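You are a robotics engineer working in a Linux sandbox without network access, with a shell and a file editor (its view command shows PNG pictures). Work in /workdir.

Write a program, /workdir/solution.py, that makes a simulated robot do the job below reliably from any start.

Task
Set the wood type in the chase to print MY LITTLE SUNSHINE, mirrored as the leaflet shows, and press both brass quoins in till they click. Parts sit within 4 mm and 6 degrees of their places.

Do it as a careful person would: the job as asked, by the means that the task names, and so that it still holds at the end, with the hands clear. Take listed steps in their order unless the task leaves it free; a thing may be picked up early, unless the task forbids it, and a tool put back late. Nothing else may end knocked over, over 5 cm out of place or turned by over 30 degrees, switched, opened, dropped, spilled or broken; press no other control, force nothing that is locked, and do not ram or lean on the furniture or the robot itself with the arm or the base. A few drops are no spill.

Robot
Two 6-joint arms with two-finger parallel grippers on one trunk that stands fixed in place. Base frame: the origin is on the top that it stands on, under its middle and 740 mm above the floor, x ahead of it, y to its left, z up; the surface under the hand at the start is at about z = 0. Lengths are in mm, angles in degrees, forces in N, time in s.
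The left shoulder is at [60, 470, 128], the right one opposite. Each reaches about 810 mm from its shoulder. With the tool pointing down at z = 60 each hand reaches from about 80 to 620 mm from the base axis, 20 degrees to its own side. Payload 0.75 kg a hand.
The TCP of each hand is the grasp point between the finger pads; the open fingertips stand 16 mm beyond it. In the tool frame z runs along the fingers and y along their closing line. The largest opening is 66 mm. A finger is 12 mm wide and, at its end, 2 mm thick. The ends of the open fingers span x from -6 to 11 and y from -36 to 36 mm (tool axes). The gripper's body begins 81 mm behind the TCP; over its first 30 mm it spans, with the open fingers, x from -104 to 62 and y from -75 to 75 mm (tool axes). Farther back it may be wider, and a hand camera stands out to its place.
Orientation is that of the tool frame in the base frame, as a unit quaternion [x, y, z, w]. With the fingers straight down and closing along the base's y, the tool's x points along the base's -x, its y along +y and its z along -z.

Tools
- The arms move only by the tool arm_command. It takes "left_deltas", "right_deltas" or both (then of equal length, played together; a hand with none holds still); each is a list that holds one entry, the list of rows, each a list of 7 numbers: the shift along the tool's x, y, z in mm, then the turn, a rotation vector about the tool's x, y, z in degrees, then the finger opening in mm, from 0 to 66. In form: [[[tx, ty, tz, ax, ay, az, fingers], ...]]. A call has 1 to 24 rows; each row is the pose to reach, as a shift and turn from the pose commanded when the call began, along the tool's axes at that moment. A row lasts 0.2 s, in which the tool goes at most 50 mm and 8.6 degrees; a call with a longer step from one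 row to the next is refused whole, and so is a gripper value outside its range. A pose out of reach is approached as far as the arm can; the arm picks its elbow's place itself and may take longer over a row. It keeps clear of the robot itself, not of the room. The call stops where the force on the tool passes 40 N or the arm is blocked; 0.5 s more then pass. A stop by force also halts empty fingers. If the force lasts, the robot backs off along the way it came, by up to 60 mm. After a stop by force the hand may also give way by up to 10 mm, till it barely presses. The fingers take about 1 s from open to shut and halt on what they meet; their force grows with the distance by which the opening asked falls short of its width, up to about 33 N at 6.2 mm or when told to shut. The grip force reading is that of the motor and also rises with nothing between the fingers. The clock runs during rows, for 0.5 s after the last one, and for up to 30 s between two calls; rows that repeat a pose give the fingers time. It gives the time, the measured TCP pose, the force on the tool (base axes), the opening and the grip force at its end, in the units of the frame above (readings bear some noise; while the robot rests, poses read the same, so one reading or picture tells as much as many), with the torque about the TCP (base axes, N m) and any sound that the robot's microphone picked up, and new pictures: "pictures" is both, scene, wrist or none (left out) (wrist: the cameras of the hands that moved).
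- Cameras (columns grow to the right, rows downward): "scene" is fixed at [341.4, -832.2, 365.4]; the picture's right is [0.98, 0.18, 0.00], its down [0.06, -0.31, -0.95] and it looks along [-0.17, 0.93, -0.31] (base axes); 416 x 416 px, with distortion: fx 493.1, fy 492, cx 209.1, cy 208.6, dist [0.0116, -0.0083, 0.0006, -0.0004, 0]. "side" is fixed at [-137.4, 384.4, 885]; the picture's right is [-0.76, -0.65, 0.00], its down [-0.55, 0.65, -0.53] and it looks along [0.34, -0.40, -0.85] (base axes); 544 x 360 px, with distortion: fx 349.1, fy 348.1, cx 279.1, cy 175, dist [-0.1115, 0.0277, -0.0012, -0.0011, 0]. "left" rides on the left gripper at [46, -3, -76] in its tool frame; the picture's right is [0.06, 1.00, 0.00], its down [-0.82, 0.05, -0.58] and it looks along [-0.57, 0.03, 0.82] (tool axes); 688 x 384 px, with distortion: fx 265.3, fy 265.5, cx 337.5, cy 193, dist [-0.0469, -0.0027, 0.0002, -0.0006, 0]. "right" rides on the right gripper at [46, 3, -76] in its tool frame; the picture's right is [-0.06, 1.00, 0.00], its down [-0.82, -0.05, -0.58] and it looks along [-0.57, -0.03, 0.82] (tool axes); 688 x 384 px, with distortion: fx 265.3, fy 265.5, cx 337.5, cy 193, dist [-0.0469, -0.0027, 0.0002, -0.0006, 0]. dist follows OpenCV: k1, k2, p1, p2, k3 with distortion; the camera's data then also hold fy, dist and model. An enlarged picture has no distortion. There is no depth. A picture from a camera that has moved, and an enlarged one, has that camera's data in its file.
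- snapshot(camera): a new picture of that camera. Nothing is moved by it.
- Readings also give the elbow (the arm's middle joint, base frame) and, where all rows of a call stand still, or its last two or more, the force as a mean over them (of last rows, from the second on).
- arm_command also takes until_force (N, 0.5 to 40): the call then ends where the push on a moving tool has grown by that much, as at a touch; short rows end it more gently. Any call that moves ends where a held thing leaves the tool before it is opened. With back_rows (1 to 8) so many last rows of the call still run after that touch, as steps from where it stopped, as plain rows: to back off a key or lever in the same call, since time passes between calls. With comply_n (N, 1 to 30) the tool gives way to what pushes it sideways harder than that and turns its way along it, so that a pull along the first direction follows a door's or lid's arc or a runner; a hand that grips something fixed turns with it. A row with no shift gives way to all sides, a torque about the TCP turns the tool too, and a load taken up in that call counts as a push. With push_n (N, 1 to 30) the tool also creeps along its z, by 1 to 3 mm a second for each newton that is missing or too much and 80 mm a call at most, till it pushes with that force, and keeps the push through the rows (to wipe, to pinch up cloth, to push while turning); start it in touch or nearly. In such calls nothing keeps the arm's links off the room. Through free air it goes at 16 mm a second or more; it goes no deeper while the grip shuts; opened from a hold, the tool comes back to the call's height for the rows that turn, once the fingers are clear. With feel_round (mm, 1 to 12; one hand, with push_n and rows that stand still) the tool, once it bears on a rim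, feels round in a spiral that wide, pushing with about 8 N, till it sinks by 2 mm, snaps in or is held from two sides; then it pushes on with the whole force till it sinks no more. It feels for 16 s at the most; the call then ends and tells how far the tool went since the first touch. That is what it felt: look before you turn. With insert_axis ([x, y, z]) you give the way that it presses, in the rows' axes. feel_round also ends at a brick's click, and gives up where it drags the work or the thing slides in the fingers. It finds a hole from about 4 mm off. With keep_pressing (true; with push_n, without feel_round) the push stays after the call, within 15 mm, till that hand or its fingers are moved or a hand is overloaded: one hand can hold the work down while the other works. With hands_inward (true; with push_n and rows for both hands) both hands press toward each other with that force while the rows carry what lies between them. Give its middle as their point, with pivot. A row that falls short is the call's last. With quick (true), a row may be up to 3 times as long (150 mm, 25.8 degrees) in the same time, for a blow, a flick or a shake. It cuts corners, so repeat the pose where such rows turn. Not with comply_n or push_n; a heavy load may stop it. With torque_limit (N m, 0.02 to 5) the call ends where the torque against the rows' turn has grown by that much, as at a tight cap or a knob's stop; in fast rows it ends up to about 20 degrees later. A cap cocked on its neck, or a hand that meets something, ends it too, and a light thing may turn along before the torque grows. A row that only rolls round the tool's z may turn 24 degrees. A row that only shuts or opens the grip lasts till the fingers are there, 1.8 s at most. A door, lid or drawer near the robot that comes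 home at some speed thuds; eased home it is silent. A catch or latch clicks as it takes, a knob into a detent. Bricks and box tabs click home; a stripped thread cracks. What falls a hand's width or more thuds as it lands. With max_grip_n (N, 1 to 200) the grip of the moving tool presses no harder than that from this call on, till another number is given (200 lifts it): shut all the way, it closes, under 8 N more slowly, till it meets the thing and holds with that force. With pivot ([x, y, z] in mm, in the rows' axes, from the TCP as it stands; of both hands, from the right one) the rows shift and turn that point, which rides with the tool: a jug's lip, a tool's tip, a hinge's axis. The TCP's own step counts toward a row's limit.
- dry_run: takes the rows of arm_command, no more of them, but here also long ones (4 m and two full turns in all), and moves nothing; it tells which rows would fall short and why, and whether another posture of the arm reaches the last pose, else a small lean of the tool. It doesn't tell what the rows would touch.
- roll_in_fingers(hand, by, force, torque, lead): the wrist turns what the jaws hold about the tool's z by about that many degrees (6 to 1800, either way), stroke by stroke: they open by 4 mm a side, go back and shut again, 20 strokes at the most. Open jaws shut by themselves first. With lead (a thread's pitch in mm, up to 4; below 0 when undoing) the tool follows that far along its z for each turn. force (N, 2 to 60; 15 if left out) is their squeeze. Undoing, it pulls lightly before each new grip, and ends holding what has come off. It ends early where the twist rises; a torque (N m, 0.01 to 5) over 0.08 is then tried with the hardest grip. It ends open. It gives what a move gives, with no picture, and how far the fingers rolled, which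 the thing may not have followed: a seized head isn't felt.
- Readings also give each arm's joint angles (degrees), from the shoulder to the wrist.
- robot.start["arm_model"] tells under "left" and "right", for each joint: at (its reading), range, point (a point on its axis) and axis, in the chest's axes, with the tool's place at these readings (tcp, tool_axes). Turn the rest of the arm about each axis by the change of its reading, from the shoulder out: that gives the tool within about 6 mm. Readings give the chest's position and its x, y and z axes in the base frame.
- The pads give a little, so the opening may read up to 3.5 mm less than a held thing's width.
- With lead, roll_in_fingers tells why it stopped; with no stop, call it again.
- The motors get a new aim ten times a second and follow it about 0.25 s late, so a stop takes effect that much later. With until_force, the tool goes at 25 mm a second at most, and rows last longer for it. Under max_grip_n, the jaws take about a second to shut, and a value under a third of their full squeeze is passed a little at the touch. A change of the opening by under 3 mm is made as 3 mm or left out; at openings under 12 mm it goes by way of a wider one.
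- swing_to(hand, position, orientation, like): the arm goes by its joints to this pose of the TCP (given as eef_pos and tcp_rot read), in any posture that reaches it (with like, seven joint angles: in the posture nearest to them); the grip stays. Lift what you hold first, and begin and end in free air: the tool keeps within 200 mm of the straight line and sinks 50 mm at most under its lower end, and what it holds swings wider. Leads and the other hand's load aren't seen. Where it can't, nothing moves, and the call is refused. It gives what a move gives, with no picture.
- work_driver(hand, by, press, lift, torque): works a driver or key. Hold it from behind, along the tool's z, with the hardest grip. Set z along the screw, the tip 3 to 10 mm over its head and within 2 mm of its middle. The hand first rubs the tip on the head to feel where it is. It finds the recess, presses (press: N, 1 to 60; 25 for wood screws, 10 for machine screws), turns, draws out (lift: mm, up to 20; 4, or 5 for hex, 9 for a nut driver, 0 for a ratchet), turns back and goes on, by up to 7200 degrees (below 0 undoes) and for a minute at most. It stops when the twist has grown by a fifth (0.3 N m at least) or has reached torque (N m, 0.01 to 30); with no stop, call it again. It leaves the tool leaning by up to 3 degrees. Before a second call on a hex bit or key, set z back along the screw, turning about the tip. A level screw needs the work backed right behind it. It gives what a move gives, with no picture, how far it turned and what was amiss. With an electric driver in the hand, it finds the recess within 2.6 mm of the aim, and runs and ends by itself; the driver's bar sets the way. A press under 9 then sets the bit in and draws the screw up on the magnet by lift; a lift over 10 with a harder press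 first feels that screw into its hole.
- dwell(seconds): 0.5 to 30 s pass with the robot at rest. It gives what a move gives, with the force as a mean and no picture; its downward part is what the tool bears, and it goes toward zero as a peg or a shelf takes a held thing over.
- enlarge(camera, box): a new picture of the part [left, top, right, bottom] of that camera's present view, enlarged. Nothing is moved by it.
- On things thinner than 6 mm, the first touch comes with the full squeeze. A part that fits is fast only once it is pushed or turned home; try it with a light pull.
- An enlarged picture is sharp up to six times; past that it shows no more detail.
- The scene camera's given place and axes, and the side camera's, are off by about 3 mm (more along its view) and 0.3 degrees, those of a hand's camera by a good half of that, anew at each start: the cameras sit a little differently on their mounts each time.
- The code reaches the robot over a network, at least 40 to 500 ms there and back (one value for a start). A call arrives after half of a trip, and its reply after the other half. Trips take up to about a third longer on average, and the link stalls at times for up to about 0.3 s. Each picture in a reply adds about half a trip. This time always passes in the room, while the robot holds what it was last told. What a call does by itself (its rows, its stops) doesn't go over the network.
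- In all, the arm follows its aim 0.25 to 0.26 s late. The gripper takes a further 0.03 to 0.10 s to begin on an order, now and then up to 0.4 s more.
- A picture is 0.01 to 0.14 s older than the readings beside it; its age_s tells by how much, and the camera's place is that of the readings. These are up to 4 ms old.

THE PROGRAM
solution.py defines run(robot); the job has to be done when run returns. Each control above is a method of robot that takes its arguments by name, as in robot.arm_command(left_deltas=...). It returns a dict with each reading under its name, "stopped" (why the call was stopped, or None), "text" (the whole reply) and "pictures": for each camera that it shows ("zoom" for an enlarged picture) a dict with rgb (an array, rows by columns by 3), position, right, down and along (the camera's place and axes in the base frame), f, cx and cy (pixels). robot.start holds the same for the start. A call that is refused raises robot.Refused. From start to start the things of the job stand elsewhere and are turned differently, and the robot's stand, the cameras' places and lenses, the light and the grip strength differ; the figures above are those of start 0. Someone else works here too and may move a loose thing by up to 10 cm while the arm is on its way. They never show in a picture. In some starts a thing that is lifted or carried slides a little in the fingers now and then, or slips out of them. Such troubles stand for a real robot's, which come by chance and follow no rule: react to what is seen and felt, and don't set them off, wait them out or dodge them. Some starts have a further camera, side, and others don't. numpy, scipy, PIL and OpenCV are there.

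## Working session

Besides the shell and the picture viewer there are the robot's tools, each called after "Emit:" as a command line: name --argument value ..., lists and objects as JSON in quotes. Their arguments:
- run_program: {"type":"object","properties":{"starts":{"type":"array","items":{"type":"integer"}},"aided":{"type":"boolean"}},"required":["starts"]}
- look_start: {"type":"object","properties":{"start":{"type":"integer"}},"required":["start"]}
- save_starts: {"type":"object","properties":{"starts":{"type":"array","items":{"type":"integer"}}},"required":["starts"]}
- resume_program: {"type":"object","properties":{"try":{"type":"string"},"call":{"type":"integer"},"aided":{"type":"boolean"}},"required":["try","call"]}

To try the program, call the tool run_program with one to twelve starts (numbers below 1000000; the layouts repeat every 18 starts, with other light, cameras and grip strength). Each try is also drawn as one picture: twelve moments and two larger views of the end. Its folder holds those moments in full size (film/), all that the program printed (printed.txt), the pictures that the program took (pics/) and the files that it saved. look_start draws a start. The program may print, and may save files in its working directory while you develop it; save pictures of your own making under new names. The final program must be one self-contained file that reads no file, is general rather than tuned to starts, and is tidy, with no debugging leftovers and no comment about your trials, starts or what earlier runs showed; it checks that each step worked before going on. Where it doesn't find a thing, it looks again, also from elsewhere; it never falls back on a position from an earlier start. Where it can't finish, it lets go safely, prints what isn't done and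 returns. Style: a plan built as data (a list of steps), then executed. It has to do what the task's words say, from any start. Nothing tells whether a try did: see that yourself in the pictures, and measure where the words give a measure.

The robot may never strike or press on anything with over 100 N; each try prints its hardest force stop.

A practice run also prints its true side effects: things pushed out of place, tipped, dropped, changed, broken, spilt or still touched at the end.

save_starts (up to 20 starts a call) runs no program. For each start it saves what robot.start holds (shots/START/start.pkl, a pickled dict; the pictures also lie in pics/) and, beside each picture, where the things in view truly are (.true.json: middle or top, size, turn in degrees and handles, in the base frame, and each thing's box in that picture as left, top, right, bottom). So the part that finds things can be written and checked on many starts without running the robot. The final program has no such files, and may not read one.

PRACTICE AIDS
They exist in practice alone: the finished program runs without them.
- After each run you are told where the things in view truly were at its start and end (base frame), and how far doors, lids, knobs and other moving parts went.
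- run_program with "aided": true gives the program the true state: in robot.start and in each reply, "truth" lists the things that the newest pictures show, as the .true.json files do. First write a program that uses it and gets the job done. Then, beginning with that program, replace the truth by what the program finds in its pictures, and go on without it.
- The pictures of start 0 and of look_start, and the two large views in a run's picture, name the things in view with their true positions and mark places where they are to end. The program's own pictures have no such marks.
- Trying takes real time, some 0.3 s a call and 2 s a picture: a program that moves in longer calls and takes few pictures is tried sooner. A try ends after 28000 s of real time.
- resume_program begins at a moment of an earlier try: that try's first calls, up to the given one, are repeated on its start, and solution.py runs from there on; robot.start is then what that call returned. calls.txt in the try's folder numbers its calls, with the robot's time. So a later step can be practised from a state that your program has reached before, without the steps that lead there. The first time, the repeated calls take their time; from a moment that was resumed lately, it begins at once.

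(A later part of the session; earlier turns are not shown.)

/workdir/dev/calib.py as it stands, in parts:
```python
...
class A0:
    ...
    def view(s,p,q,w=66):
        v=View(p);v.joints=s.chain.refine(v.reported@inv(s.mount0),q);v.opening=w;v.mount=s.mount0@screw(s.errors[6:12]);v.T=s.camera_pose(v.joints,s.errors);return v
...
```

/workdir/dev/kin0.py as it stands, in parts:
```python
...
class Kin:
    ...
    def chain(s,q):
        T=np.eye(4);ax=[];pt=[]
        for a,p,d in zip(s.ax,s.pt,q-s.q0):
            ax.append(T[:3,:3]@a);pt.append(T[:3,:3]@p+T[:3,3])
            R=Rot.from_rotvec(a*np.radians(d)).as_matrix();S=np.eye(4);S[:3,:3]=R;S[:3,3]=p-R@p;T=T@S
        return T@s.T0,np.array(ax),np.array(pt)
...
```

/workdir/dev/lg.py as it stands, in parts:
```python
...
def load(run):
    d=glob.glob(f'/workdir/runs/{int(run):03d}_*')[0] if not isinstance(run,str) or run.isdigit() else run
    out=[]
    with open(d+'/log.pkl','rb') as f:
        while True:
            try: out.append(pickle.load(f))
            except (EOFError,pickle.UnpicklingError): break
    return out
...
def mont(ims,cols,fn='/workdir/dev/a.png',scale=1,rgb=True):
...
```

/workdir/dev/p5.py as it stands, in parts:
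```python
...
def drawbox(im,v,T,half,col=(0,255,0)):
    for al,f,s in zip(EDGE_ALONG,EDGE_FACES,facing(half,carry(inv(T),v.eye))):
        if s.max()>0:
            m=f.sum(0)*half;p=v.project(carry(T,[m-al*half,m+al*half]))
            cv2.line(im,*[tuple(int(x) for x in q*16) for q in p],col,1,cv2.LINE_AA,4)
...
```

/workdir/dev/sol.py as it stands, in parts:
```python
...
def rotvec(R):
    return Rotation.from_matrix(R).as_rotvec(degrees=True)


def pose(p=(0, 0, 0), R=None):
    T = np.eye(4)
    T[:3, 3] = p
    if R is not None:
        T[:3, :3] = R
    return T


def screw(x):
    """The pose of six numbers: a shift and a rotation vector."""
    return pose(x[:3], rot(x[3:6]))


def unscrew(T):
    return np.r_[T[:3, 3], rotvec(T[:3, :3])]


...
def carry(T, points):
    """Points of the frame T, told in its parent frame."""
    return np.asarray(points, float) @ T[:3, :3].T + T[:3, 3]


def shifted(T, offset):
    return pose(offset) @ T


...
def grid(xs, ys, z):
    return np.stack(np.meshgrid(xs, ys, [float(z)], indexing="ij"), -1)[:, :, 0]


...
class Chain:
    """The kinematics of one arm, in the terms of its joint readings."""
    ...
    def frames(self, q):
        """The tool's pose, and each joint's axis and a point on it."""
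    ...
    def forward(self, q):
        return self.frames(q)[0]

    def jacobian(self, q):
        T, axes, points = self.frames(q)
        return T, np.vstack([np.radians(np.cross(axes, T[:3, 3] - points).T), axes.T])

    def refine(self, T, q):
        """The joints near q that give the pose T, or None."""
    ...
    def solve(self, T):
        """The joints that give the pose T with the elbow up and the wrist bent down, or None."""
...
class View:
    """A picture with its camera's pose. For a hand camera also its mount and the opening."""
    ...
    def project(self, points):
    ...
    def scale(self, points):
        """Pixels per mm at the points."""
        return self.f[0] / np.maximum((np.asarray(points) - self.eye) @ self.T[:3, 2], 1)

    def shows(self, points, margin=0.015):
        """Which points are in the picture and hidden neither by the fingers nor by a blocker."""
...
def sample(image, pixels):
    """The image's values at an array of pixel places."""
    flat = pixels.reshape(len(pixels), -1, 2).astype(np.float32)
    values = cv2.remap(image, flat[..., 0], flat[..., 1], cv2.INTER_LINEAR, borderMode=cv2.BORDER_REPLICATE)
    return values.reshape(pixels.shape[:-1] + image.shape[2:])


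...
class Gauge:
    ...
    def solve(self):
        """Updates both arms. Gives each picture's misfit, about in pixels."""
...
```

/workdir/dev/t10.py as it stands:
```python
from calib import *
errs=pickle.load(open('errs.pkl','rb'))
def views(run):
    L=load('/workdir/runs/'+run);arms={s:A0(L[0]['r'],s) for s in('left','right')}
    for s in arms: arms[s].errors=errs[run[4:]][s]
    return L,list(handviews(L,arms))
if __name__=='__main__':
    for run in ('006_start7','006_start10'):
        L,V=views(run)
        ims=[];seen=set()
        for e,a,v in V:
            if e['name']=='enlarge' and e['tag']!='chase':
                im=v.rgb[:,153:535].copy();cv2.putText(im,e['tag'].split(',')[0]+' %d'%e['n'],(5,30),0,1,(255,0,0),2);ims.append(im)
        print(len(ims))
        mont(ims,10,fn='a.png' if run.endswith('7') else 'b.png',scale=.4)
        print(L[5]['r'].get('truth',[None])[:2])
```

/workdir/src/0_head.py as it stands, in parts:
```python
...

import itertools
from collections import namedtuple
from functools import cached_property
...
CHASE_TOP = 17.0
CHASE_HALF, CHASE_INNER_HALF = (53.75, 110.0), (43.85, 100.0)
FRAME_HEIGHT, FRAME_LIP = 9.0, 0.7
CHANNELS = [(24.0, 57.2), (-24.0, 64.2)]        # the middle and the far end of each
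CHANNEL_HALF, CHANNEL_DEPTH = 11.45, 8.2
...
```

View /workdir/dev/a.png

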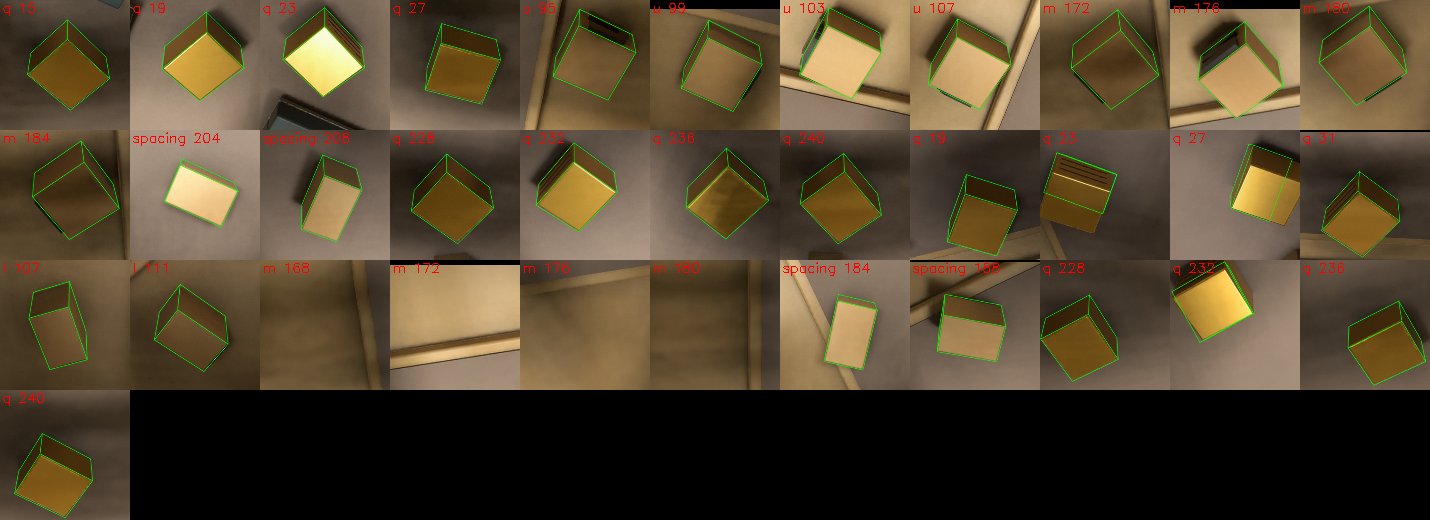

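```bash
cd /workdir/dev; cat > m1.py <<'E'
from calib import *
rows=[]
for run in ('005_start7','005_start10','005_start4','006_start7','006_start10'):
    L=load('/workdir/runs/'+run);ch={s:Chain(L[0]['r'],s) for s in('left','right')}
    prev={s:np.array(L[0]['r'][s+'_joint angles'])[Chain.JOINTS] for s in ch}
    for i,e in enumerate(L[:-1]):
        if e['name']=='swing_to':
            s=e['kw']['hand'];r=L[i+1]['r'] if L[i+1]['name']=='dwell' else e['r']
            q=np.array(r[s+'_joint angles'])[Chain.JOINTS]
            q=ch[s].refine(pose(r[s+'_eef_pos'],Rotation.from_quat(r[s+'_tcp_rot']).as_matrix()),q)*.0+q
            c=ch[s].refine(pose(e['kw']['position'],Rotation.from_quat(e['kw']['orientation']).as_matrix()),q)
            if L[i+1]['name']=='dwell' and c is not None:
                T,ax,pt=ch[s].frames(q)
                # gravity levers of elbow, wrist, tool about each joint
                lev=np.array([[np.cross(p-pt[j],Z)@ax[j] for p in (pt[2],pt[4],T[:3,3])] for j in range(6)])
                rows.append((run,s,c-q,c-prev[s],lev,np.array(r[s+'_ft_force'])))
            prev[s]=q
E=np.array([r[2] for r in rows]);D=np.array([r[3] for r in rows]);LV=np.array([r[4] for r in rows])
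print(len(E))
for j in range(6):
    m=abs(D[:,j])>4;sg=np.sign(D[m,j]);lv=LV[m,j]/100
    cols={0:[],1:[lv[:,0],lv[:,1],lv[:,2]],2:[lv[:,1],lv[:,2]],3:[lv[:,2]],4:[lv[:,2]],5:[]}[j]
    A=np.stack([sg]+cols+[sg*c for c in cols[-1:] if j in(1,2)],1);y=E[m,j];w=np.ones(len(y))
    for _ in range(5):
        x=np.linalg.lstsq(A*w[:,None],y*w,rcond=None)[0];r=y-A@x;w=1/np.sqrt(1+(r/(2*np.median(abs(r))))**2)
    print(j,m.sum(),x.round(3),'res',np.percentile(abs(r),[50,90,100]))
    R=np.array([k[0]+k[1] for k in rows])[m]
    print('    half by run',[round(float(np.median((r*sg)[R==k])),2) for k in sorted(set(R))],' mid',[round(float(np.median(r[R==k])),2) for k in sorted(set(R))])
L=load('/workdir/runs/007_start7');print(L[-3]['r']['text'][:1200]);print([ (e['name'],round(e['wall']-p['wall'],2)) for p,e in zip(L,L[1:])][:14])
print(L[0]['r']['arm_model']['left'])
E
python m1.py
```

```text
373
0 269 [0.13] res [0.06 0.14 0.66]
    half by run [0.04, 0.01, -0.01, -0.01, -0.01, 0.01, -0.01, -0.01, -0.03, 0.03]  mid [-0.05, -0.03, -0.0, -0.01, -0.02, -0.04, -0.01, -0.01, -0.02, -0.03]
1 319 [ 0.19  0.11  0.14  0.1  -0.18] res [0.09 0.21 3.58]
    half by run [-0.02, -0.04, 0.03, 0.05, -0.02, 0.03, -0.08, -0.01, -0.01, 0.08]  mid [0.07, -0.05, -0.05, 0.01, 0.05, -0.01, 0.07, -0.07, 0.06, -0.09]
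2 333 [ 0.27  0.06  0.06 -0.04] res [0.12 0.3  2.89]
    half by run [0.06, 0.02, -0.06, -0.0, -0.02, 0.06, -0.06, -0.01, 0.02, -0.01]  mid [-0.08, 0.1, 0.02, -0.0, -0.1, 0.07, -0.03, 0.14, -0.12, 0.09]
3 272 [0.09 0.28] res [0.09 0.22 0.38]
    half by run [-0.02, -0.01, -0.01, 0.01, 0.07, -0.01, -0.05, -0.01, 0.04, -0.03]  mid [0.02, 0.03, -0.01, 0.01, 0.04, 0.04, 0.01, 0.02, -0.03, 0.03]
4 301 [0.2  0.08] res [0.12 0.28 1.06]
    half by run [0.03, 0.02, -0.02, 0.06, -0.03, 0.0, -0.03, -0.01, -0.03, -0.02]  mid [-0.02, -0.02, 0.0, 0.04, 0.02, -0.02, -0.04, -0.05, 0.03, 0.01]
5 354 [0.2] res [0.13 0.29 1.71]
    half by run [-0.0, -0.08, 0.03, 0.02, -0.02, -0.06, 0.04, 0.0, 0.05, -0.02]  mid [-0.06, -0.04, -0.06, -0.06, -0.06, -0.0, -0.03, 0.01, 0.05, 0.01]
t: 331.1
left_eef_pos: [278.8, 2.8, 102.6]
left_tcp_rot: [-0.002, 1.0, 0.009, -0.005]
left_ft_force: [-7.3, 16.9, -2.7]
left_mean force: [-8.18, 16.94, -3.54]
left_torque: [-0.27, -0.22, -0.02]
left_grip_width: 66.0
left_finger_force: 0.0
left_joint angles: [64.9, 35.3, 0.0, 61.7, 0.1, 84.2, 65.0]
left_elbow: [154.2, 268.8, 339.0]
right_eef_pos: [249.8, -360.1, 247.2]
right_tcp_rot: [0.001, 1.0, -0.003, -0.005]
right_ft_force: [0.2, 0.6, -0.3]
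right_mean force: [0.37, 0.3, 0.15]
right_torque: [0.03, 0.01, -0.01]
right_grip_width: 66.0
right_finger_force: 0.1
right_joint angles: [30.0, -25.9, 0.0, 111.5, 0.0, 95.1, 30.1]
right_elbow: [-7.0, -508.8, 424.2]
chest position: [-0.2, 0.1, 128.0]
chest axes: [[1.0, 0.0, 0.0], [0.0, 1.0, 0.0], [0.0, 0.0, 1.0]]
[('swing_to', 1.35), ('swing_to', 0.89), ('swing_to', 1.03), ('dwell', 1.4), ('enlarge', 0.55), ('swing_to', 1.32), ('dwell', 1.49), ('enlarge', 0.4), ('swing_to', 1.54), ('swing_to', 1.35), ('arm_command', 0.74), ('dwell', 0.63), ('dwell', 0.62), ('dwell', 0.76)]
{'at': [54.26, 29.62, 0.0, 49.27, 0.04, 102.05, 54.17], 'range': [[-175.0, 175.0], [-104.0, 70.0], [0.0, 0.0], [2.0, 178.0], [-175.0, 175.0], [-105.0, 126.0], [-175.0, 175.0]], 'point': [[60.0, 470.0, -48.0], [60.0, 470.0, 0.0], [60.0, 470.0, 0.0], [176.9, 307.6, 231.4], [291.5, 148.4, 269.9], [348.8, 68.7, 289.2], [347.8, 70.1, 184.5]], 'axis': [[0.0, 0.0, -1.0], [0.8116, 0.5842, 0.0], [0.0, 0.0, 0.0], [0.8116, 0.5842, 0.0], [-0.5732, 0.7964, -0.1927], [0.8117, 0.5841, -0.0007], [0.0102, -0.013, 0.9999]], 'slides': [False, False, False, False, False, False, False], 'tcp': [346.9, 71.3, 89.5], 'tool_axes': [[-1.0, 0.0008, 0.0094], [0.0009, 0.9999, 0.0129], [-0.0094, 0.013, -0.9999]]}
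```

```bash
cd /workdir/dev; cat > p6.py <<'E'
from p5 import *
import json
def clutter(view,free,xs,ys):
    pts=grid(xs,ys,15)
    t=sample(view.tones,view.project(pts))*TONE_WEIGHTS
    seen=view.shows(pts)&free
    seen=cv2.erode(seen.astype(np.uint8),np.ones((5,5)))
    t=cv2.GaussianBlur(t,(0,0),.7)
    gx,gy=cv2.Sobel(t,-1,1,0,scale=1/8),cv2.Sobel(t,-1,0,1,scale=1/8)
    gx-=cv2.blur(gx,(9,9));gy-=cv2.blur(gy,(9,9))
    a,b,c=(gx*gx).sum(2),(gx*gy).sum(2),(gy*gy).sum(2)
    n=seen/(a+c+.02**2)
    a,b,c=(cv2.GaussianBlur((m*n).astype(np.float32),(0,0),7) for m in (a,b,c))
    return (a+c)/2-np.sqrt(((a-c)/2)**2+b*b),seen,t
if __name__=='__main__':
    L,V=views('006_start7');xs,ys=np.arange(-60,560,1.5),np.arange(-450,450,1.5);ims=[]
    for e,a,v in V:
        if e['name']=='snapshot' and e['n'] in (94,98,171,183,175,187,243,114):
            m,seen,t=clutter(v,True,xs,ys);c=np.array([float(k) for k in e['tag'].split(',')[1:3]]);i,j=int((c[0]+60)/1.5),int((c[1]+450)/1.5)
            im=sample(v.rgb,v.project(grid(xs,ys,15)))*seen[...,None];h=cv2.applyColorMap(np.clip(m*1000,0,255).astype(np.uint8),cv2.COLORMAP_JET)[...,::-1]
            f=lambda z:np.pad(z,((80,80),(80,80),(0,0)))[i:i+160,j:j+160]
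            ims+=[f(im),f(h)];print(e['tag'],m[i-4:i+5,j-4:j+5].max())
    mont(ims,8)
E
python p6.py
```

```text
u,290.0,356.0,90 0.34387746
u,290.0,356.0,90 0.38737494
i,237.0,359.0,0 0.32995915
m,382.0,-358.0,90 0.32493663
m,382.0,-358.0,90 0.3789256
m,382.0,-358.0,90 0.36742848
n,300.0,-335.0,0 0.37620804
e,433.0,-94.0,0 0.34724393
```

View /workdir/dev/a.png

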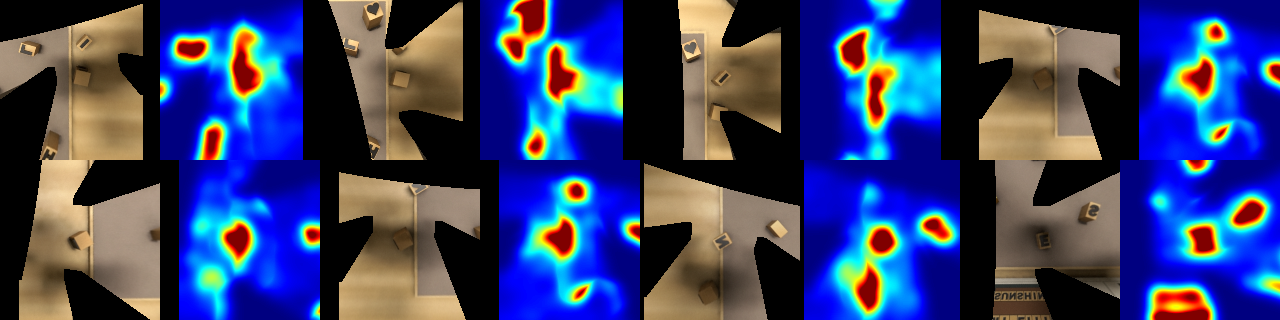

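```bash
cd /workdir/dev; cat > m2.py <<'E'
from calib import *
L=load('/workdir/runs/007_start7');ch={s:Chain(L[0]['r'],s) for s in('left','right')}
blk=[];n=0
for e in L:
    if isinstance(e['tag'],tuple) and e['name'] in('arm_command','dwell'):
        s=e['tag'][1];r=e['r'];q=np.array(r[s+'_joint angles'])[Chain.JOINTS]
        q=ch[s].refine(pose(r[s+'_eef_pos'],Rotation.from_quat(r[s+'_tcp_rot']).as_matrix()),q)
        if e['name']=='arm_command': blk.append([s,e['tag'][2][-1],[],[]])
        blk[-1][2].append(q);blk[-1][3].append(r['t'])
for i,(s,c,qs,ts) in enumerate(blk[:28]):
    if i%14==0: print('--',s,c);continue
    p=blk[i-1][2][-1];qs=np.array(qs)
    print(' | '.join('%5.2f>'%(c[j]-p[j])+' '.join('%5.2f'%(c[j]-qs[k,j]) for k in (0,1,6)) for j in (0,1,2,4)),np.round(np.array(ts)[[1,6]]-ts[0],1) if i==1 else '')
E
python m2.py
```

```text
-- right [67.35 29.71 73.62  0.8  79.09 67.32]
-0.65>-0.07 -0.05 -0.01 | -3.90>-2.57 -2.53 -2.33 |  1.42> 0.18  0.16 -0.04 | -0.66>-0.22 -0.23 -0.24 [1.1 6.4]
-0.76>-0.24 -0.23 -0.17 | -5.93>-2.81 -2.76 -2.58 |  2.06> 0.40  0.37  0.29 | -1.14>-0.22 -0.23 -0.34 
 0.58> 0.25  0.18  0.13 |  1.02>-0.29 -0.40 -0.46 | -1.81>-0.78 -0.64 -0.46 |  0.56> 0.30  0.27  0.26 
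 0.51> 0.16  0.21  0.12 |  1.34>-0.13 -0.12 -0.26 | -1.51>-0.88 -0.88 -0.66 |  0.71> 0.07  0.12  0.09 
 0.17> 0.17  0.18  0.22 | -0.02>-0.03 -0.04 -0.10 | -0.80>-0.77 -0.75 -0.68 |  0.15> 0.14  0.11  0.17 
 0.29> 0.21  0.23  0.12 |  0.26>-0.11 -0.21 -0.29 | -0.89>-0.86 -0.77 -0.59 |  0.26> 0.29  0.24  0.19 
-0.13>-0.06 -0.03 -0.01 | -1.49>-1.46 -1.41 -1.39 |  0.11>-0.12 -0.28 -0.18 | -0.11>-0.07  0.04 -0.09 
-0.26>-0.13 -0.12 -0.07 | -2.59>-2.60 -2.56 -2.46 |  0.52> 0.45  0.39  0.32 | -0.39>-0.29 -0.29 -0.42 
-0.32>-0.13 -0.12 -0.01 | -3.66>-2.52 -2.48 -2.28 |  1.02> 0.03 -0.01 -0.27 | -0.72> 0.03  0.04  0.15 
-0.14>-0.14 -0.11 -0.03 | -2.88>-2.86 -2.77 -2.68 |  0.08> 0.14  0.08  0.27 |  0.00>-0.24 -0.16 -0.34 
-0.08>-0.07 -0.07 -0.00 | -2.92>-2.89 -2.86 -2.65 |  0.41> 0.40  0.41  0.30 | -0.40>-0.42 -0.45 -0.45 
-0.08>-0.13 -0.12 -0.07 | -3.01>-2.62 -2.58 -2.46 |  0.51> 0.25  0.19  0.10 | -0.54>-0.38 -0.35 -0.39 
 0.43> 0.32  0.31  0.29 | -0.06>-0.25 -0.30 -0.42 | -1.30>-0.83 -0.73 -0.43 |  0.21> 0.10  0.05 -0.02 
-- right [ 39.06  -1.58 117.18   0.78  66.84  39.02]
-0.56>-0.22 -0.18 -0.18 | -3.57>-1.77 -1.69 -1.56 |  1.57> 0.26  0.17  0.00 | -0.93>-0.37 -0.36 -0.32 
-0.93>-0.22 -0.19 -0.17 | -5.16>-1.77 -1.72 -1.59 |  2.10> 0.25  0.20 -0.01 | -1.22>-0.32 -0.31 -0.31 
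 0.58> 0.15  0.08  0.06 |  2.01> 0.40  0.26  0.14 | -2.11>-1.18 -1.07 -0.74 |  0.59> 0.39  0.35  0.21 
 0.43> 0.07  0.06 -0.06 |  1.94> 0.15  0.11  0.05 | -1.79>-0.97 -0.90 -0.70 |  0.66> 0.30  0.27  0.22 
-0.01> 0.02  0.02  0.05 |  0.29>-0.02 -0.05 -0.06 | -0.84>-0.75 -0.66 -0.57 |  0.28> 0.14  0.09  0.16 
 0.13> 0.12  0.17  0.07 |  0.30> 0.16  0.16  0.05 | -0.78>-0.72 -0.70 -0.59 |  0.25> 0.18  0.23  0.32 
-0.18>-0.08 -0.12 -0.11 | -1.15>-1.15 -1.18 -1.04 |  0.11> 0.07  0.05 -0.17 |  0.02>-0.01 -0.04  0.04 
-0.36>-0.21 -0.21 -0.10 | -2.24>-1.92 -1.87 -1.76 |  0.53> 0.28  0.21  0.05 | -0.26>-0.24 -0.22 -0.18 
-0.35>-0.00  0.06  0.18 | -2.96>-1.76 -1.76 -1.39 |  0.75> 0.29  0.28 -0.17 | -0.48>-0.23 -0.30 -0.14 
 0.05>-0.02  0.01 -0.01 | -1.99>-1.71 -1.67 -1.49 |  0.18> 0.19  0.14 -0.04 | -0.29>-0.28 -0.28 -0.28 
-0.06>-0.05 -0.10 -0.09 | -1.73>-1.70 -1.61 -1.57 |  0.10> 0.08 -0.00 -0.07 | -0.34>-0.34 -0.26 -0.23 
-0.16>-0.15 -0.16 -0.12 | -1.93>-1.80 -1.77 -1.66 |  0.14> 0.08  0.08 -0.01 | -0.32>-0.23 -0.27 -0.28 
 0.38> 0.12  0.05  0.07 |  0.74> 0.02 -0.10 -0.21 | -1.41>-0.80 -0.72 -0.44 |  0.32> 0.14  0.10  0.01 
```

```bash
cd /workdir/dev; cat > o1.py <<'E'
from p5 import *
st=pickle.load(open('../shots/7/start.pkl','rb'));ims=[]
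def up(v,k):
    import copy
    w=copy.copy(v);w.rgb=np.clip(cv2.resize(v.rgb,None,fx=k,fy=k,interpolation=cv2.INTER_CUBIC)*1.5,0,255).astype(np.uint8);w.f=v.f*k;w.centre=(v.centre+.5)*k-.5;return w
C=pose((250,0,0))
B=[(pose((0,0,12)),(52,52,12)),(pose((-20,0,150),rot(Y*-10)),(28,28,150)),(pose((60,470,10)),(105,105,10)),(pose((60,-470,10)),(105,105,10)),(pose((60,470,80)),(65,65,80)),(pose((60,-470,80)),(65,65,80)),
 (C@pose((245,0,0),rot(Y*32))@pose((10,0,160)),(10,220,160)),(C@pose((67,0,3.5)),(155,335,3.5))]
for c,k in (('side',1.7),('scene',1.5)):
    v=up(View(st['pictures'][c]),k);im=v.rgb
    for T,h in B: drawbox(im,v,T,np.array(h,float))
    ims.append(im)
mont(ims,2)
E
python o1.py
```

```text
(no output)
```

View /workdir/dev/a.png

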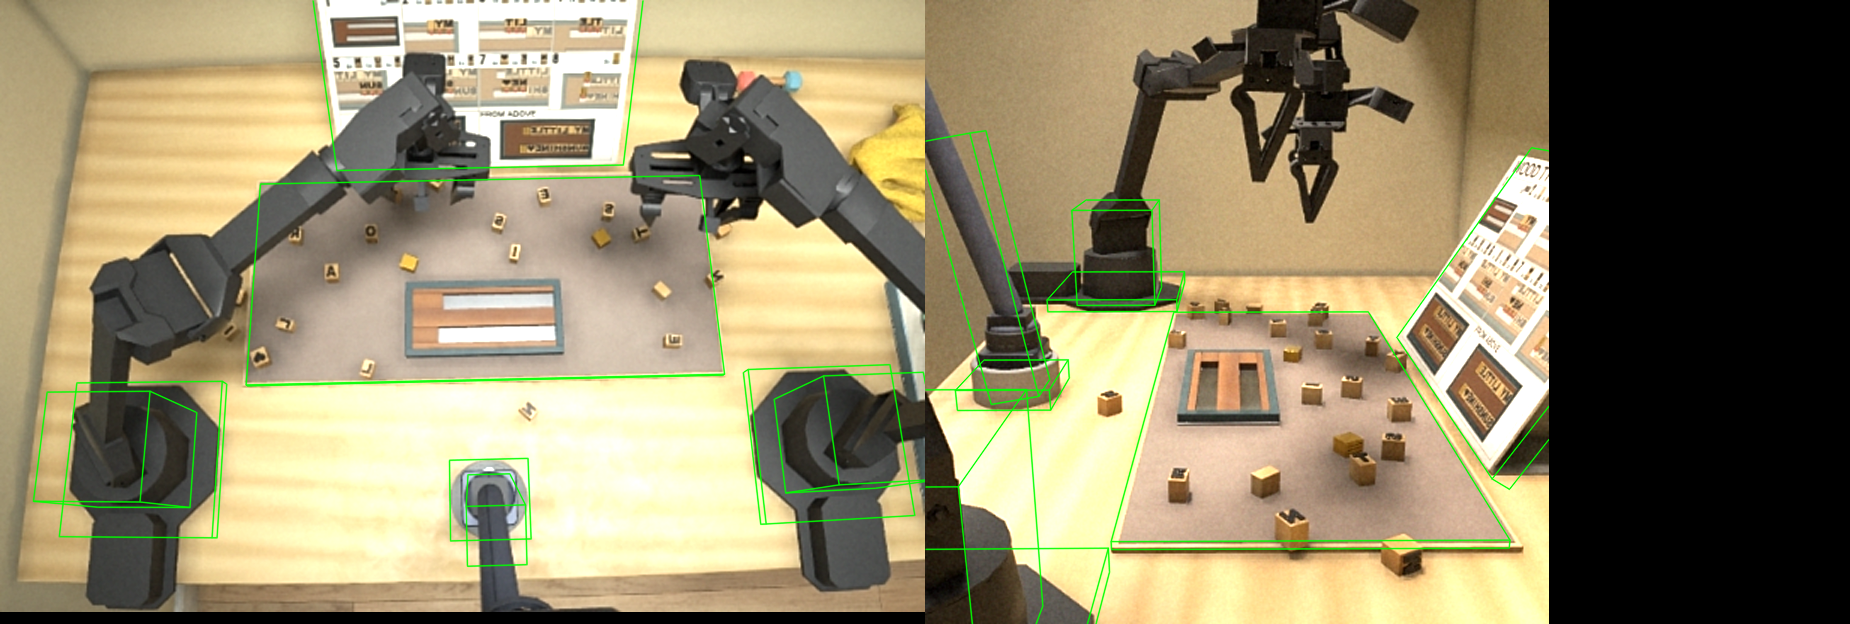

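```bash
cd /workdir; cat > src/e_arm.py <<'E'


# ======================================================================================
# Arms: soft joints are commanded ahead of their goal, by their sag and their friction
# ======================================================================================

WIDE_OPEN = 66.0
FINGERTIP = np.array([3.0, 0, 16])      # the middle between the fingers' ends, in the tool frame


class Stopped(Exception):
    """A move ended early."""


class Arm:
    """One arm. Its poses are true ones: the errors that the gauge has found are taken out."""

    # Degrees of sag per 100 mm of lever of the elbow, the wrist and the tool; degrees of friction.
    SAG = np.array([[0, 0, 0], [0.11, 0.14, 0.1], [0, 0.06, 0.06], [0, 0, 0.28], [0, 0, 0.08], [0, 0, 0]])
    FRICTION, FRICTION_BY_LEVER = np.array([0.15, 0.3, 0.38, 0.1, 0.24, 0.2]), np.array([0, 0.2, 0.06, 0, 0, 0])
    LOWEST, HIGHEST = np.array([-170, -98, 20, -80, 12, -168]), np.array([170, 66, 165, 80, 121, 168])

    def __init__(self, robot, side):
        self.robot, self.side = robot, side
        self.sign = 1 if side == "left" else -1
        self.chain = Chain(robot.start, side)
        self.errors = np.zeros(18)
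        self.read(robot.start)
        self.lens = View(robot.start["pictures"][side])
        self.mount = inv(self.chain.forward(self.q)) @ self.lens.reported
        self.aim, self.sense, self.grip = self.q, np.zeros(6), WIDE_OPEN
        self.held = None            # the part in the fingers, with its pose in the tool frame

    def read(self, reply):
        """Takes the joints from a reply, made finer with the help of the tool's pose."""
        q = np.array(reply[f"{self.side}_joint angles"])[Chain.JOINTS]
        T, J = self.chain.jacobian(q)
        turn = Rotation.from_quat(reply[f"{self.side}_tcp_rot"]).as_matrix() @ T[:3, :3].T
        error = np.r_[reply[f"{self.side}_eef_pos"] - T[:3, 3], rotvec(turn)]
        weighted = J.T / np.repeat([0.08, 0.15], 3) ** 2
        self.q = q + np.linalg.solve(weighted @ J + np.eye(6) / 0.04 ** 2, weighted @ error)
        self.opening = reply[f"{self.side}_grip_width"]
        self.reply = reply

    def tool_pose(self, q):
        return screw(self.errors[12:]) @ self.chain.forward(q + self.errors[:6])

    @property
    def T(self):
        return self.tool_pose(self.q)

    def camera_pose(self, q, errors):
        return screw(errors[12:]) @ self.chain.forward(q + errors[:6]) @ self.mount @ screw(errors[6:12])

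    def joints(self, T, near=None):
        """The joint readings that go with a pose, or None if it is out of reach."""
        T = inv(screw(self.errors[12:])) @ T
        q = self.chain.solve(T) if near is None else self.chain.refine(T, near + self.errors[:6])
        return None if q is None else q - self.errors[:6]

    def reach(self, T):
        """The same, but only well within the joints' ranges."""
        q = self.joints(T)
        return q if q is not None and (q > self.LOWEST).all() and (q < self.HIGHEST).all() else None

    def lead(self, q, sense):
        """How far the command has to be ahead for the joints to move in that sense; 0 holds them."""
        T, axes, points = self.chain.frames(q)
        arms = np.array([points[2], points[4], T[:3, 3]]) - points[:, None]
        levers = (np.cross(arms, Z) * axes[:, None]).sum(-1) / 100
        return (self.SAG * levers).sum(1) + sense * (self.FRICTION + self.FRICTION_BY_LEVER * abs(levers[:, 2]))

    def send(self, aims, grip=None, **options):
        """Plays joint commands as rows, with more rows between those that lie far apart."""
        self.grip = self.grip if grip is None else float(np.clip(grip, 0, WIDE_OPEN))
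        aims = list(aims)
        while aims:
            origin, rows = inv(self.chain.forward(self.aim)), [np.zeros(6)]
            while aims:
                row = unscrew(origin @ self.chain.forward(aims[0]))
                count = int(max(np.linalg.norm((row - rows[-1]).reshape(2, 3), axis=1) / (49, 8.5))) + 1
                if len(rows) > 1 and (len(rows) + count > 25 or np.linalg.norm(row[3:]) > 160):
                    break
                rows += list(np.linspace(rows[-1], row, count + 1)[1:])
                self.aim = aims.pop(0)
            deltas = {f"{self.side}_deltas": [[[*map(float, row), self.grip] for row in rows[1:]]]}
            self.read(self.robot.arm_command(**deltas, **options))
            if self.reply["stopped"]:
                raise Stopped(self.reply["stopped"])

    def follow(self, path, grip=None, rest=2):
        """Moves the joints through a list of places, a row each, then rests for some rows."""
        aims, last = [], self.q
        for q in path:
            self.sense = np.clip(self.sense + (q - last) / 0.06, -1, 1)
            aims.append(q + self.lead(q, self.sense))
            last = q
        self.send(aims + aims[-1:] * rest, grip)

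    def line(self, poses, step, start=None):
        """Joint places along straight lines through the poses, step mm apart."""
        path, q, last = [], self.q, self.T if start is None else start
        for T in poses:
            shift, turn = T[:3, 3] - last[:3, 3], rotvec(T[:3, :3] @ last[:3, :3].T)
            count = int(max(np.linalg.norm(shift) / step, np.linalg.norm(turn) / min(step, 7))) + 1
            for t in np.arange(1, count + 1) / count:
                q = self.joints(pose(last[:3, 3] + t * shift, rot(t * turn) @ last[:3, :3]), q)
                if q is None:
                    raise Stopped("out of reach")
                path.append(q)
            last = T
        return path

    def glide(self, *poses, step=20, grip=None, rest=2):
        self.follow(self.line(poses, step), grip, rest)

    def settle(self, T, tolerance, tries=5):
        """Corrects the joints till the fingertips lie within the tolerance (mm, base axes) of a pose."""
        goal = self.line([T], 50)[-1]
        for _ in range(tries):
            off = carry(self.T, FINGERTIP) - carry(T, FINGERTIP)
            if (abs(off) < tolerance).all() and np.linalg.norm(rotvec(self.T[:3, :3] @ T[:3, :3].T)) < 0.8:
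                return True
            need = goal - self.q
            sense = np.sign(need) * (abs(need) > 0.06)
            lead = self.lead(goal, sense)
            felt = np.clip(self.aim - self.q, lead - 0.6, lead + 0.6)
            lead, self.sense = np.where(sense * self.sense > 0.5, felt, lead), sense
            self.send([goal + lead] * 3)
        return False

    def relax(self, grip=None):
        """Stays where it is and stops pushing. Then the fingers go to grip."""
        self.sense = np.zeros(6)
        self.send([self.q + self.lead(self.q, 0)])
        if grip is not None:
            self.send([self.aim], grip)

    def swing(self, q):
        """Goes by the joints through free air. This also makes the commanded pose known."""
        self.aim, self.sense = q + self.lead(q, 0), np.zeros(6)
        T = self.chain.forward(self.aim)
        self.read(self.robot.swing_to(hand=self.side, position=T[:3, 3].tolist(),
                                      orientation=Rotation.from_matrix(T[:3, :3]).as_quat().tolist(),
                                      like=np.insert(self.aim, 2, 0).tolist()))

    def recover(self):
        """After a stop the commanded pose is unknown: rises clear, and sets it anew."""
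        for _ in range(3):
            self.aim, self.sense = self.q + self.lead(self.q, 0), np.zeros(6)
            with contextlib.suppress(Stopped):
                if self.T[2, 3] < 100:
                    self.glide(shifted(self.T, Z * (120 - self.T[2, 3])))
                break
        self.swing(self.q)

    def _view(self, picture):
        view = View(picture)
        q = self.chain.refine(view.reported @ inv(self.mount), self.q)
        view.joints = self.q if q is None else q
        view.mount, view.T = self.mount @ screw(self.errors[6:12]), self.camera_pose(view.joints, self.errors)
        view.opening = self.opening + (4 if self.held else 0)
        return view

    def snapshot(self):
        return self._view(self.robot.snapshot(camera=self.side)["pictures"][self.side])

    def expect(self, T):
        """The view that the camera would have with the tool at T. It holds no picture of its own."""
        view = copy.copy(self.lens)
        view.mount, view.opening = self.mount @ screw(self.errors[6:12]), WIDE_OPEN
        view.T = T @ view.mount
        return view

    def zoom(self, point, span=70):
        """An enlarged picture of span mm around a point."""
        view = self.expect(self.T)
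        half = min(max(32, view.scale(point) * span / 2), view.size[1] / 2 - 1)
        middle = np.clip(view.project(point), half, view.size - half - 1)
        box = [int(edge) for edge in np.r_[middle - half, middle + half]]
        return self._view(self.robot.enlarge(camera=self.side, box=box)["pictures"]["zoom"])


def hand_points(opening):
    """Points on the hand's surface (tool frame), each with the room that it needs."""
    points = []
    for z in (16, 12, 8, 3, -3, -10, -20, -35, -50):
        wide, thick = min(5.2 + 0.39 * (16 - z), 25), 2.5 + 0.3 * (16 - z)
        points += [(3 + x * wide, side * (opening / 2 + y), z, 0.5 + 0.06 * (16 - z))
                   for x in (-1, 0, 1) for y in (0, thick) for side in (-1, 1)]
    points += [(x, y, -70, 6) for x in (-25, 0, 22) for y in range(-75, 76, 15)]
    points += [(x, y, -68, 6) for x in (40, 60) for y in (-12, 0, 12)]
    points += [(x, y, z, 6) for x, z in ((-50, -105), (-68, -100), (-86, -93), (-104, -85), (-116, -108), (-100, -135))
               for y in range(-26, 27, 13)]
    points += [(x, y, z, 12) for x in (-45, 45) for y, z in ((-75, -100), (75, -100), (-45, -160), (45, -160),
                                                           (-45, -235), (45, -235))]
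    points = np.array(points, float)
    return points[:, :3], points[:, 3]
E
cat > src/f_bench.py <<'E'


# ======================================================================================
# The bench: what stands where, and what room there is
# ======================================================================================

MAT_TOP = 7.0
MAT_MIDDLE, MAT_HALF = np.array([67.0, 0]), np.array([155.0, 335.0])      # in the chase's frame
LEAFLET = pose((242, 0, -CHASE_TOP), rot(Y * 32)) @ pose((40, 0, 150)), np.array([40.0, 222, 170])
SEAT = -CHANNEL_DEPTH

# The robot's post and the feet of its arms: pose, half sizes, and a radius that rounds them in x and y.
ROBOT_SOLIDS = [(pose(), (0, 0, 45), 52), (pose(), (0, 0, 110), 38),
                (pose((0, 0, 80), rot(Y * -27)) @ pose(Z * 250), (0, 0, 250), 30)]
for _y in (-470, 470):
    ROBOT_SOLIDS += [(pose((60, _y, 0)), (0, 0, 18), 112), (pose((60, _y, 0)), (0, 0, 170), 68),
                     (pose((-80, _y, 0)), (75, 55, 65), 0)]


def part_box(part):
    """The pose and half sizes of a part together with its raised marks."""
    relief = Z * (part.kind.relief / 2 if part.kind else 0)
    return part.T @ pose(relief), part.half + relief


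def upward(T):
    """The axis of a frame that is nearest to straight up, in that frame."""
    axis = abs(T[2, :3]).argmax()
    return np.eye(3)[axis] * np.sign(T[2, axis])


class Bench:
    """The chase, the parts that lie about and those that are set."""

    def __init__(self, chase):
        self.chase = chase
        self.loose = []
        self.rows = [[] for _ in CHANNELS]

    @property
    def parts(self):
        return self.loose + sum(self.rows, [])

    def forget(self, part):
        self.loose = [other for other in self.loose if other is not part]

    def fixtures(self):
        mat = self.chase @ pose(np.r_[MAT_MIDDLE, -CHASE_TOP])
        return ROBOT_SOLIDS + [(mat, (*MAT_HALF + 2, MAT_TOP), 0), (self.chase @ LEAFLET[0], LEAFLET[1], 0),
                               (self.chase @ pose(Z * -10), (*CHASE_HALF, 10 + FRAME_LIP), 0)]

    def distance(self, points, without=None):
        """How far each point is from the table and all that stands on it."""
        solids = self.fixtures() + [(*part_box(part), 0) for part in self.parts if part is not without]
        T, half, radius = (np.array(column, float) for column in zip(*solids))
        d = abs((points - T[:, None, :3, 3]) @ T[:, :3, :3]) - half[:, None]
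        beside = np.linalg.norm(np.maximum(d[..., :2], 0), axis=-1) + np.minimum(d[..., :2].max(-1), 0)
        d = np.stack([beside - radius[:, None], d[..., 2]], -1)
        outside = np.linalg.norm(np.maximum(d, 0), axis=-1) + np.minimum(d.max(-1), 0)
        return np.minimum(outside.min(0), points[:, 2])

    def beyond_mat(self, points):
        """How far points lie outside the mat's outline; below zero on it."""
        return (abs(carry(inv(self.chase), points)[..., :2] - MAT_MIDDLE) - MAT_HALF).max(-1)

    def room(self, T, opening, without=None):
        """The room to spare around the hand at T. Off the mat its body keeps above whatever may lie there."""
        points, needs = hand_points(opening)
        points = carry(T, points)
        room = self.distance(points, without) - needs
        off_mat = (needs > 5) & (self.beyond_mat(points) > 20)
        return min(room.min(), (points[off_mat, 2] - 50).min(initial=np.inf))

    def levels(self, point):
        """The heights on which something may rest near a point."""
        local = carry(inv(self.chase), point)
        in_chase, on_mat = (abs(local[:2]) - CHASE_HALF).max(), self.beyond_mat(point)
        levels = [0.0] * (on_mat > -15) + [MAT_TOP] * (on_mat < 15 and in_chase > -15)
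        if in_chase < 15:
            levels += [CHASE_TOP, CHASE_TOP + SEAT]
            if any(np.linalg.norm((part.T[:3, 3] - point)[:2]) < 30 for row in self.rows for part in row):
                levels.append(CHASE_TOP + SEAT + 23)
        return levels

    def blockers(self, point, reach, without=None):
        """The boxes that may hide something near a point, a little smaller than they are."""
        boxes = [part_box(part) for part in self.parts
                 if part is not without and np.linalg.norm(part.T[:3, 3] - point) < reach]
        return [(T, half - 0.3) for T, half in boxes]

    def sites(self, part, near):
        """Free places on the mat, the roomiest first."""
        xs, ys = (np.arange(middle - half + 30, middle + half - 25, 20) for middle, half in zip(MAT_MIDDLE, MAT_HALF))
        points = carry(self.chase, grid(xs, ys, MAT_TOP + 11 - CHASE_TOP).reshape(-1, 3))
        room = np.minimum((abs(carry(inv(self.chase), points)[:, :2]) - CHASE_HALF).max(1), 60)
        for other in self.loose:
            if other is not part:
                room = np.minimum(room, np.linalg.norm((points - other.T[:3, 3])[:, :2], axis=1) - 14)
        merit = np.where(room > 24, room - 0.08 * np.linalg.norm(points - near, axis=1), -np.inf)
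        while merit.max() > -np.inf:
            best = points[merit.argmax()]
            merit[np.linalg.norm(points - best, axis=1) < 45] = -np.inf
            yield np.r_[best[:2], MAT_TOP]

    def may_hold_parts(self, points):
        """Which points of the table are neither under the leaflet nor under the robot."""
        local = carry(inv(self.chase), points)
        free = (local[..., 0] < 238) | (abs(local[..., 1]) > 228)
        for x, y, radius in ((0, 0, 60), (60, 470, 115), (60, -470, 115), (-80, 470, 85), (-80, -470, 85)):
            free &= np.hypot(points[..., 0] - x, points[..., 1] - y) > radius
        return free


def corner_map(view, points, free):
    """For a grid of points, how much the picture around each has edges in more than one direction."""
    tones = cv2.GaussianBlur(sample(view.tones, view.project(points)) * TONE_WEIGHTS, (0, 0), 0.7)
    gx, gy = cv2.Sobel(tones, -1, 1, 0, scale=1 / 8), cv2.Sobel(tones, -1, 0, 1, scale=1 / 8)
    gx, gy = gx - cv2.blur(gx, (9, 9)), gy - cv2.blur(gy, (9, 9))
    a, b, c = (gx * gx).sum(2), (gx * gy).sum(2), (gy * gy).sum(2)
    weight = cv2.erode(free.astype(np.uint8), np.ones((5, 5))) / (a + c + np.float32(0.02 ** 2))
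    a, b, c = (cv2.GaussianBlur(term * weight, (0, 0), 7) for term in (a, b, c))
    return (a + c) / 2 - np.hypot((a - c) / 2, b)
E
python - <<'E'
s=open('/workdir/src/0_head.py').read()
s=s.replace("import itertools\n","import contextlib\nimport copy\nimport itertools\n")
open('/workdir/src/0_head.py','w').write(s)
E
python - <<'E'
import json
rows=[]
for s in range(18):
    T={}
    for c in ['scene','side','left','right']:
        try: d=json.load(open(f'/workdir/shots/{s}/pics/000_{c}.true.json'))
        except: continue
        for t in d['things']: T[(t['name'],tuple(t['centre']))]=t
    print(s,len(T),[(t['name'].split()[1][:2],[int(x) for x in t['centre']],t['tilt']) for t in T.values() if t['tilt'] or t['centre'][0]<40 or abs(t['centre'][1])>380])
E
```

```text
0 16 [('l', [86, 128, 11], 90)]
1 16 [('m', [11, -106, 12], 0)]
2 16 []
3 16 [('sp', [389, -412, 10], 0)]
4 16 [('l', [190, 224, 7], 90)]
5 16 [('u', [138, 320, 8], 90)]
6 16 [('sp', [7, -99, 10], 0)]
7 16 [('m', [382, -358, 10], 90), ('u', [290, 356, 8], 90)]
8 16 [('l', [324, 361, 11], 90)]
9 16 [('i', [225, 357, 6], 90), ('l', [133, 234, 11], 90), ('n', [159, -359, 9], 90), ('h', [140, 260, 9], 90), ('n', [307, -364, 9], 90)]
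10 16 [('m', [330, -352, 15], 30), ('l', [231, 368, 11], 90)]
11 16 [('l', [183, 361, 11], 90)]
12 16 [('m', [136, -158, 10], 90), ('l', [133, 258, 7], 90), ('u', [133, 167, 8], 90)]
13 16 [('l', [40, 117, 7], 90), ('n', [162, -365, 11], 90), ('n', [48, -122, 15], 22)]
14 16 [('n', [279, -360, 11], 90)]
15 16 [('u', [184, 362, 11], 90), ('h', [148, 239, 15], 24)]
16 16 [('l', [327, 367, 7], 90), ('t', [246, -384, 12], 0), ('n', [347, -388, 12], 0), ('n', [143, -193, 9], 90)]
17 16 [('m', [84, -321, 10], 90), ('sp', [-34, -122, 10], 0), ('l', [327, 357, 7], 90), ('n', [98, -176, 15], 19)]
```

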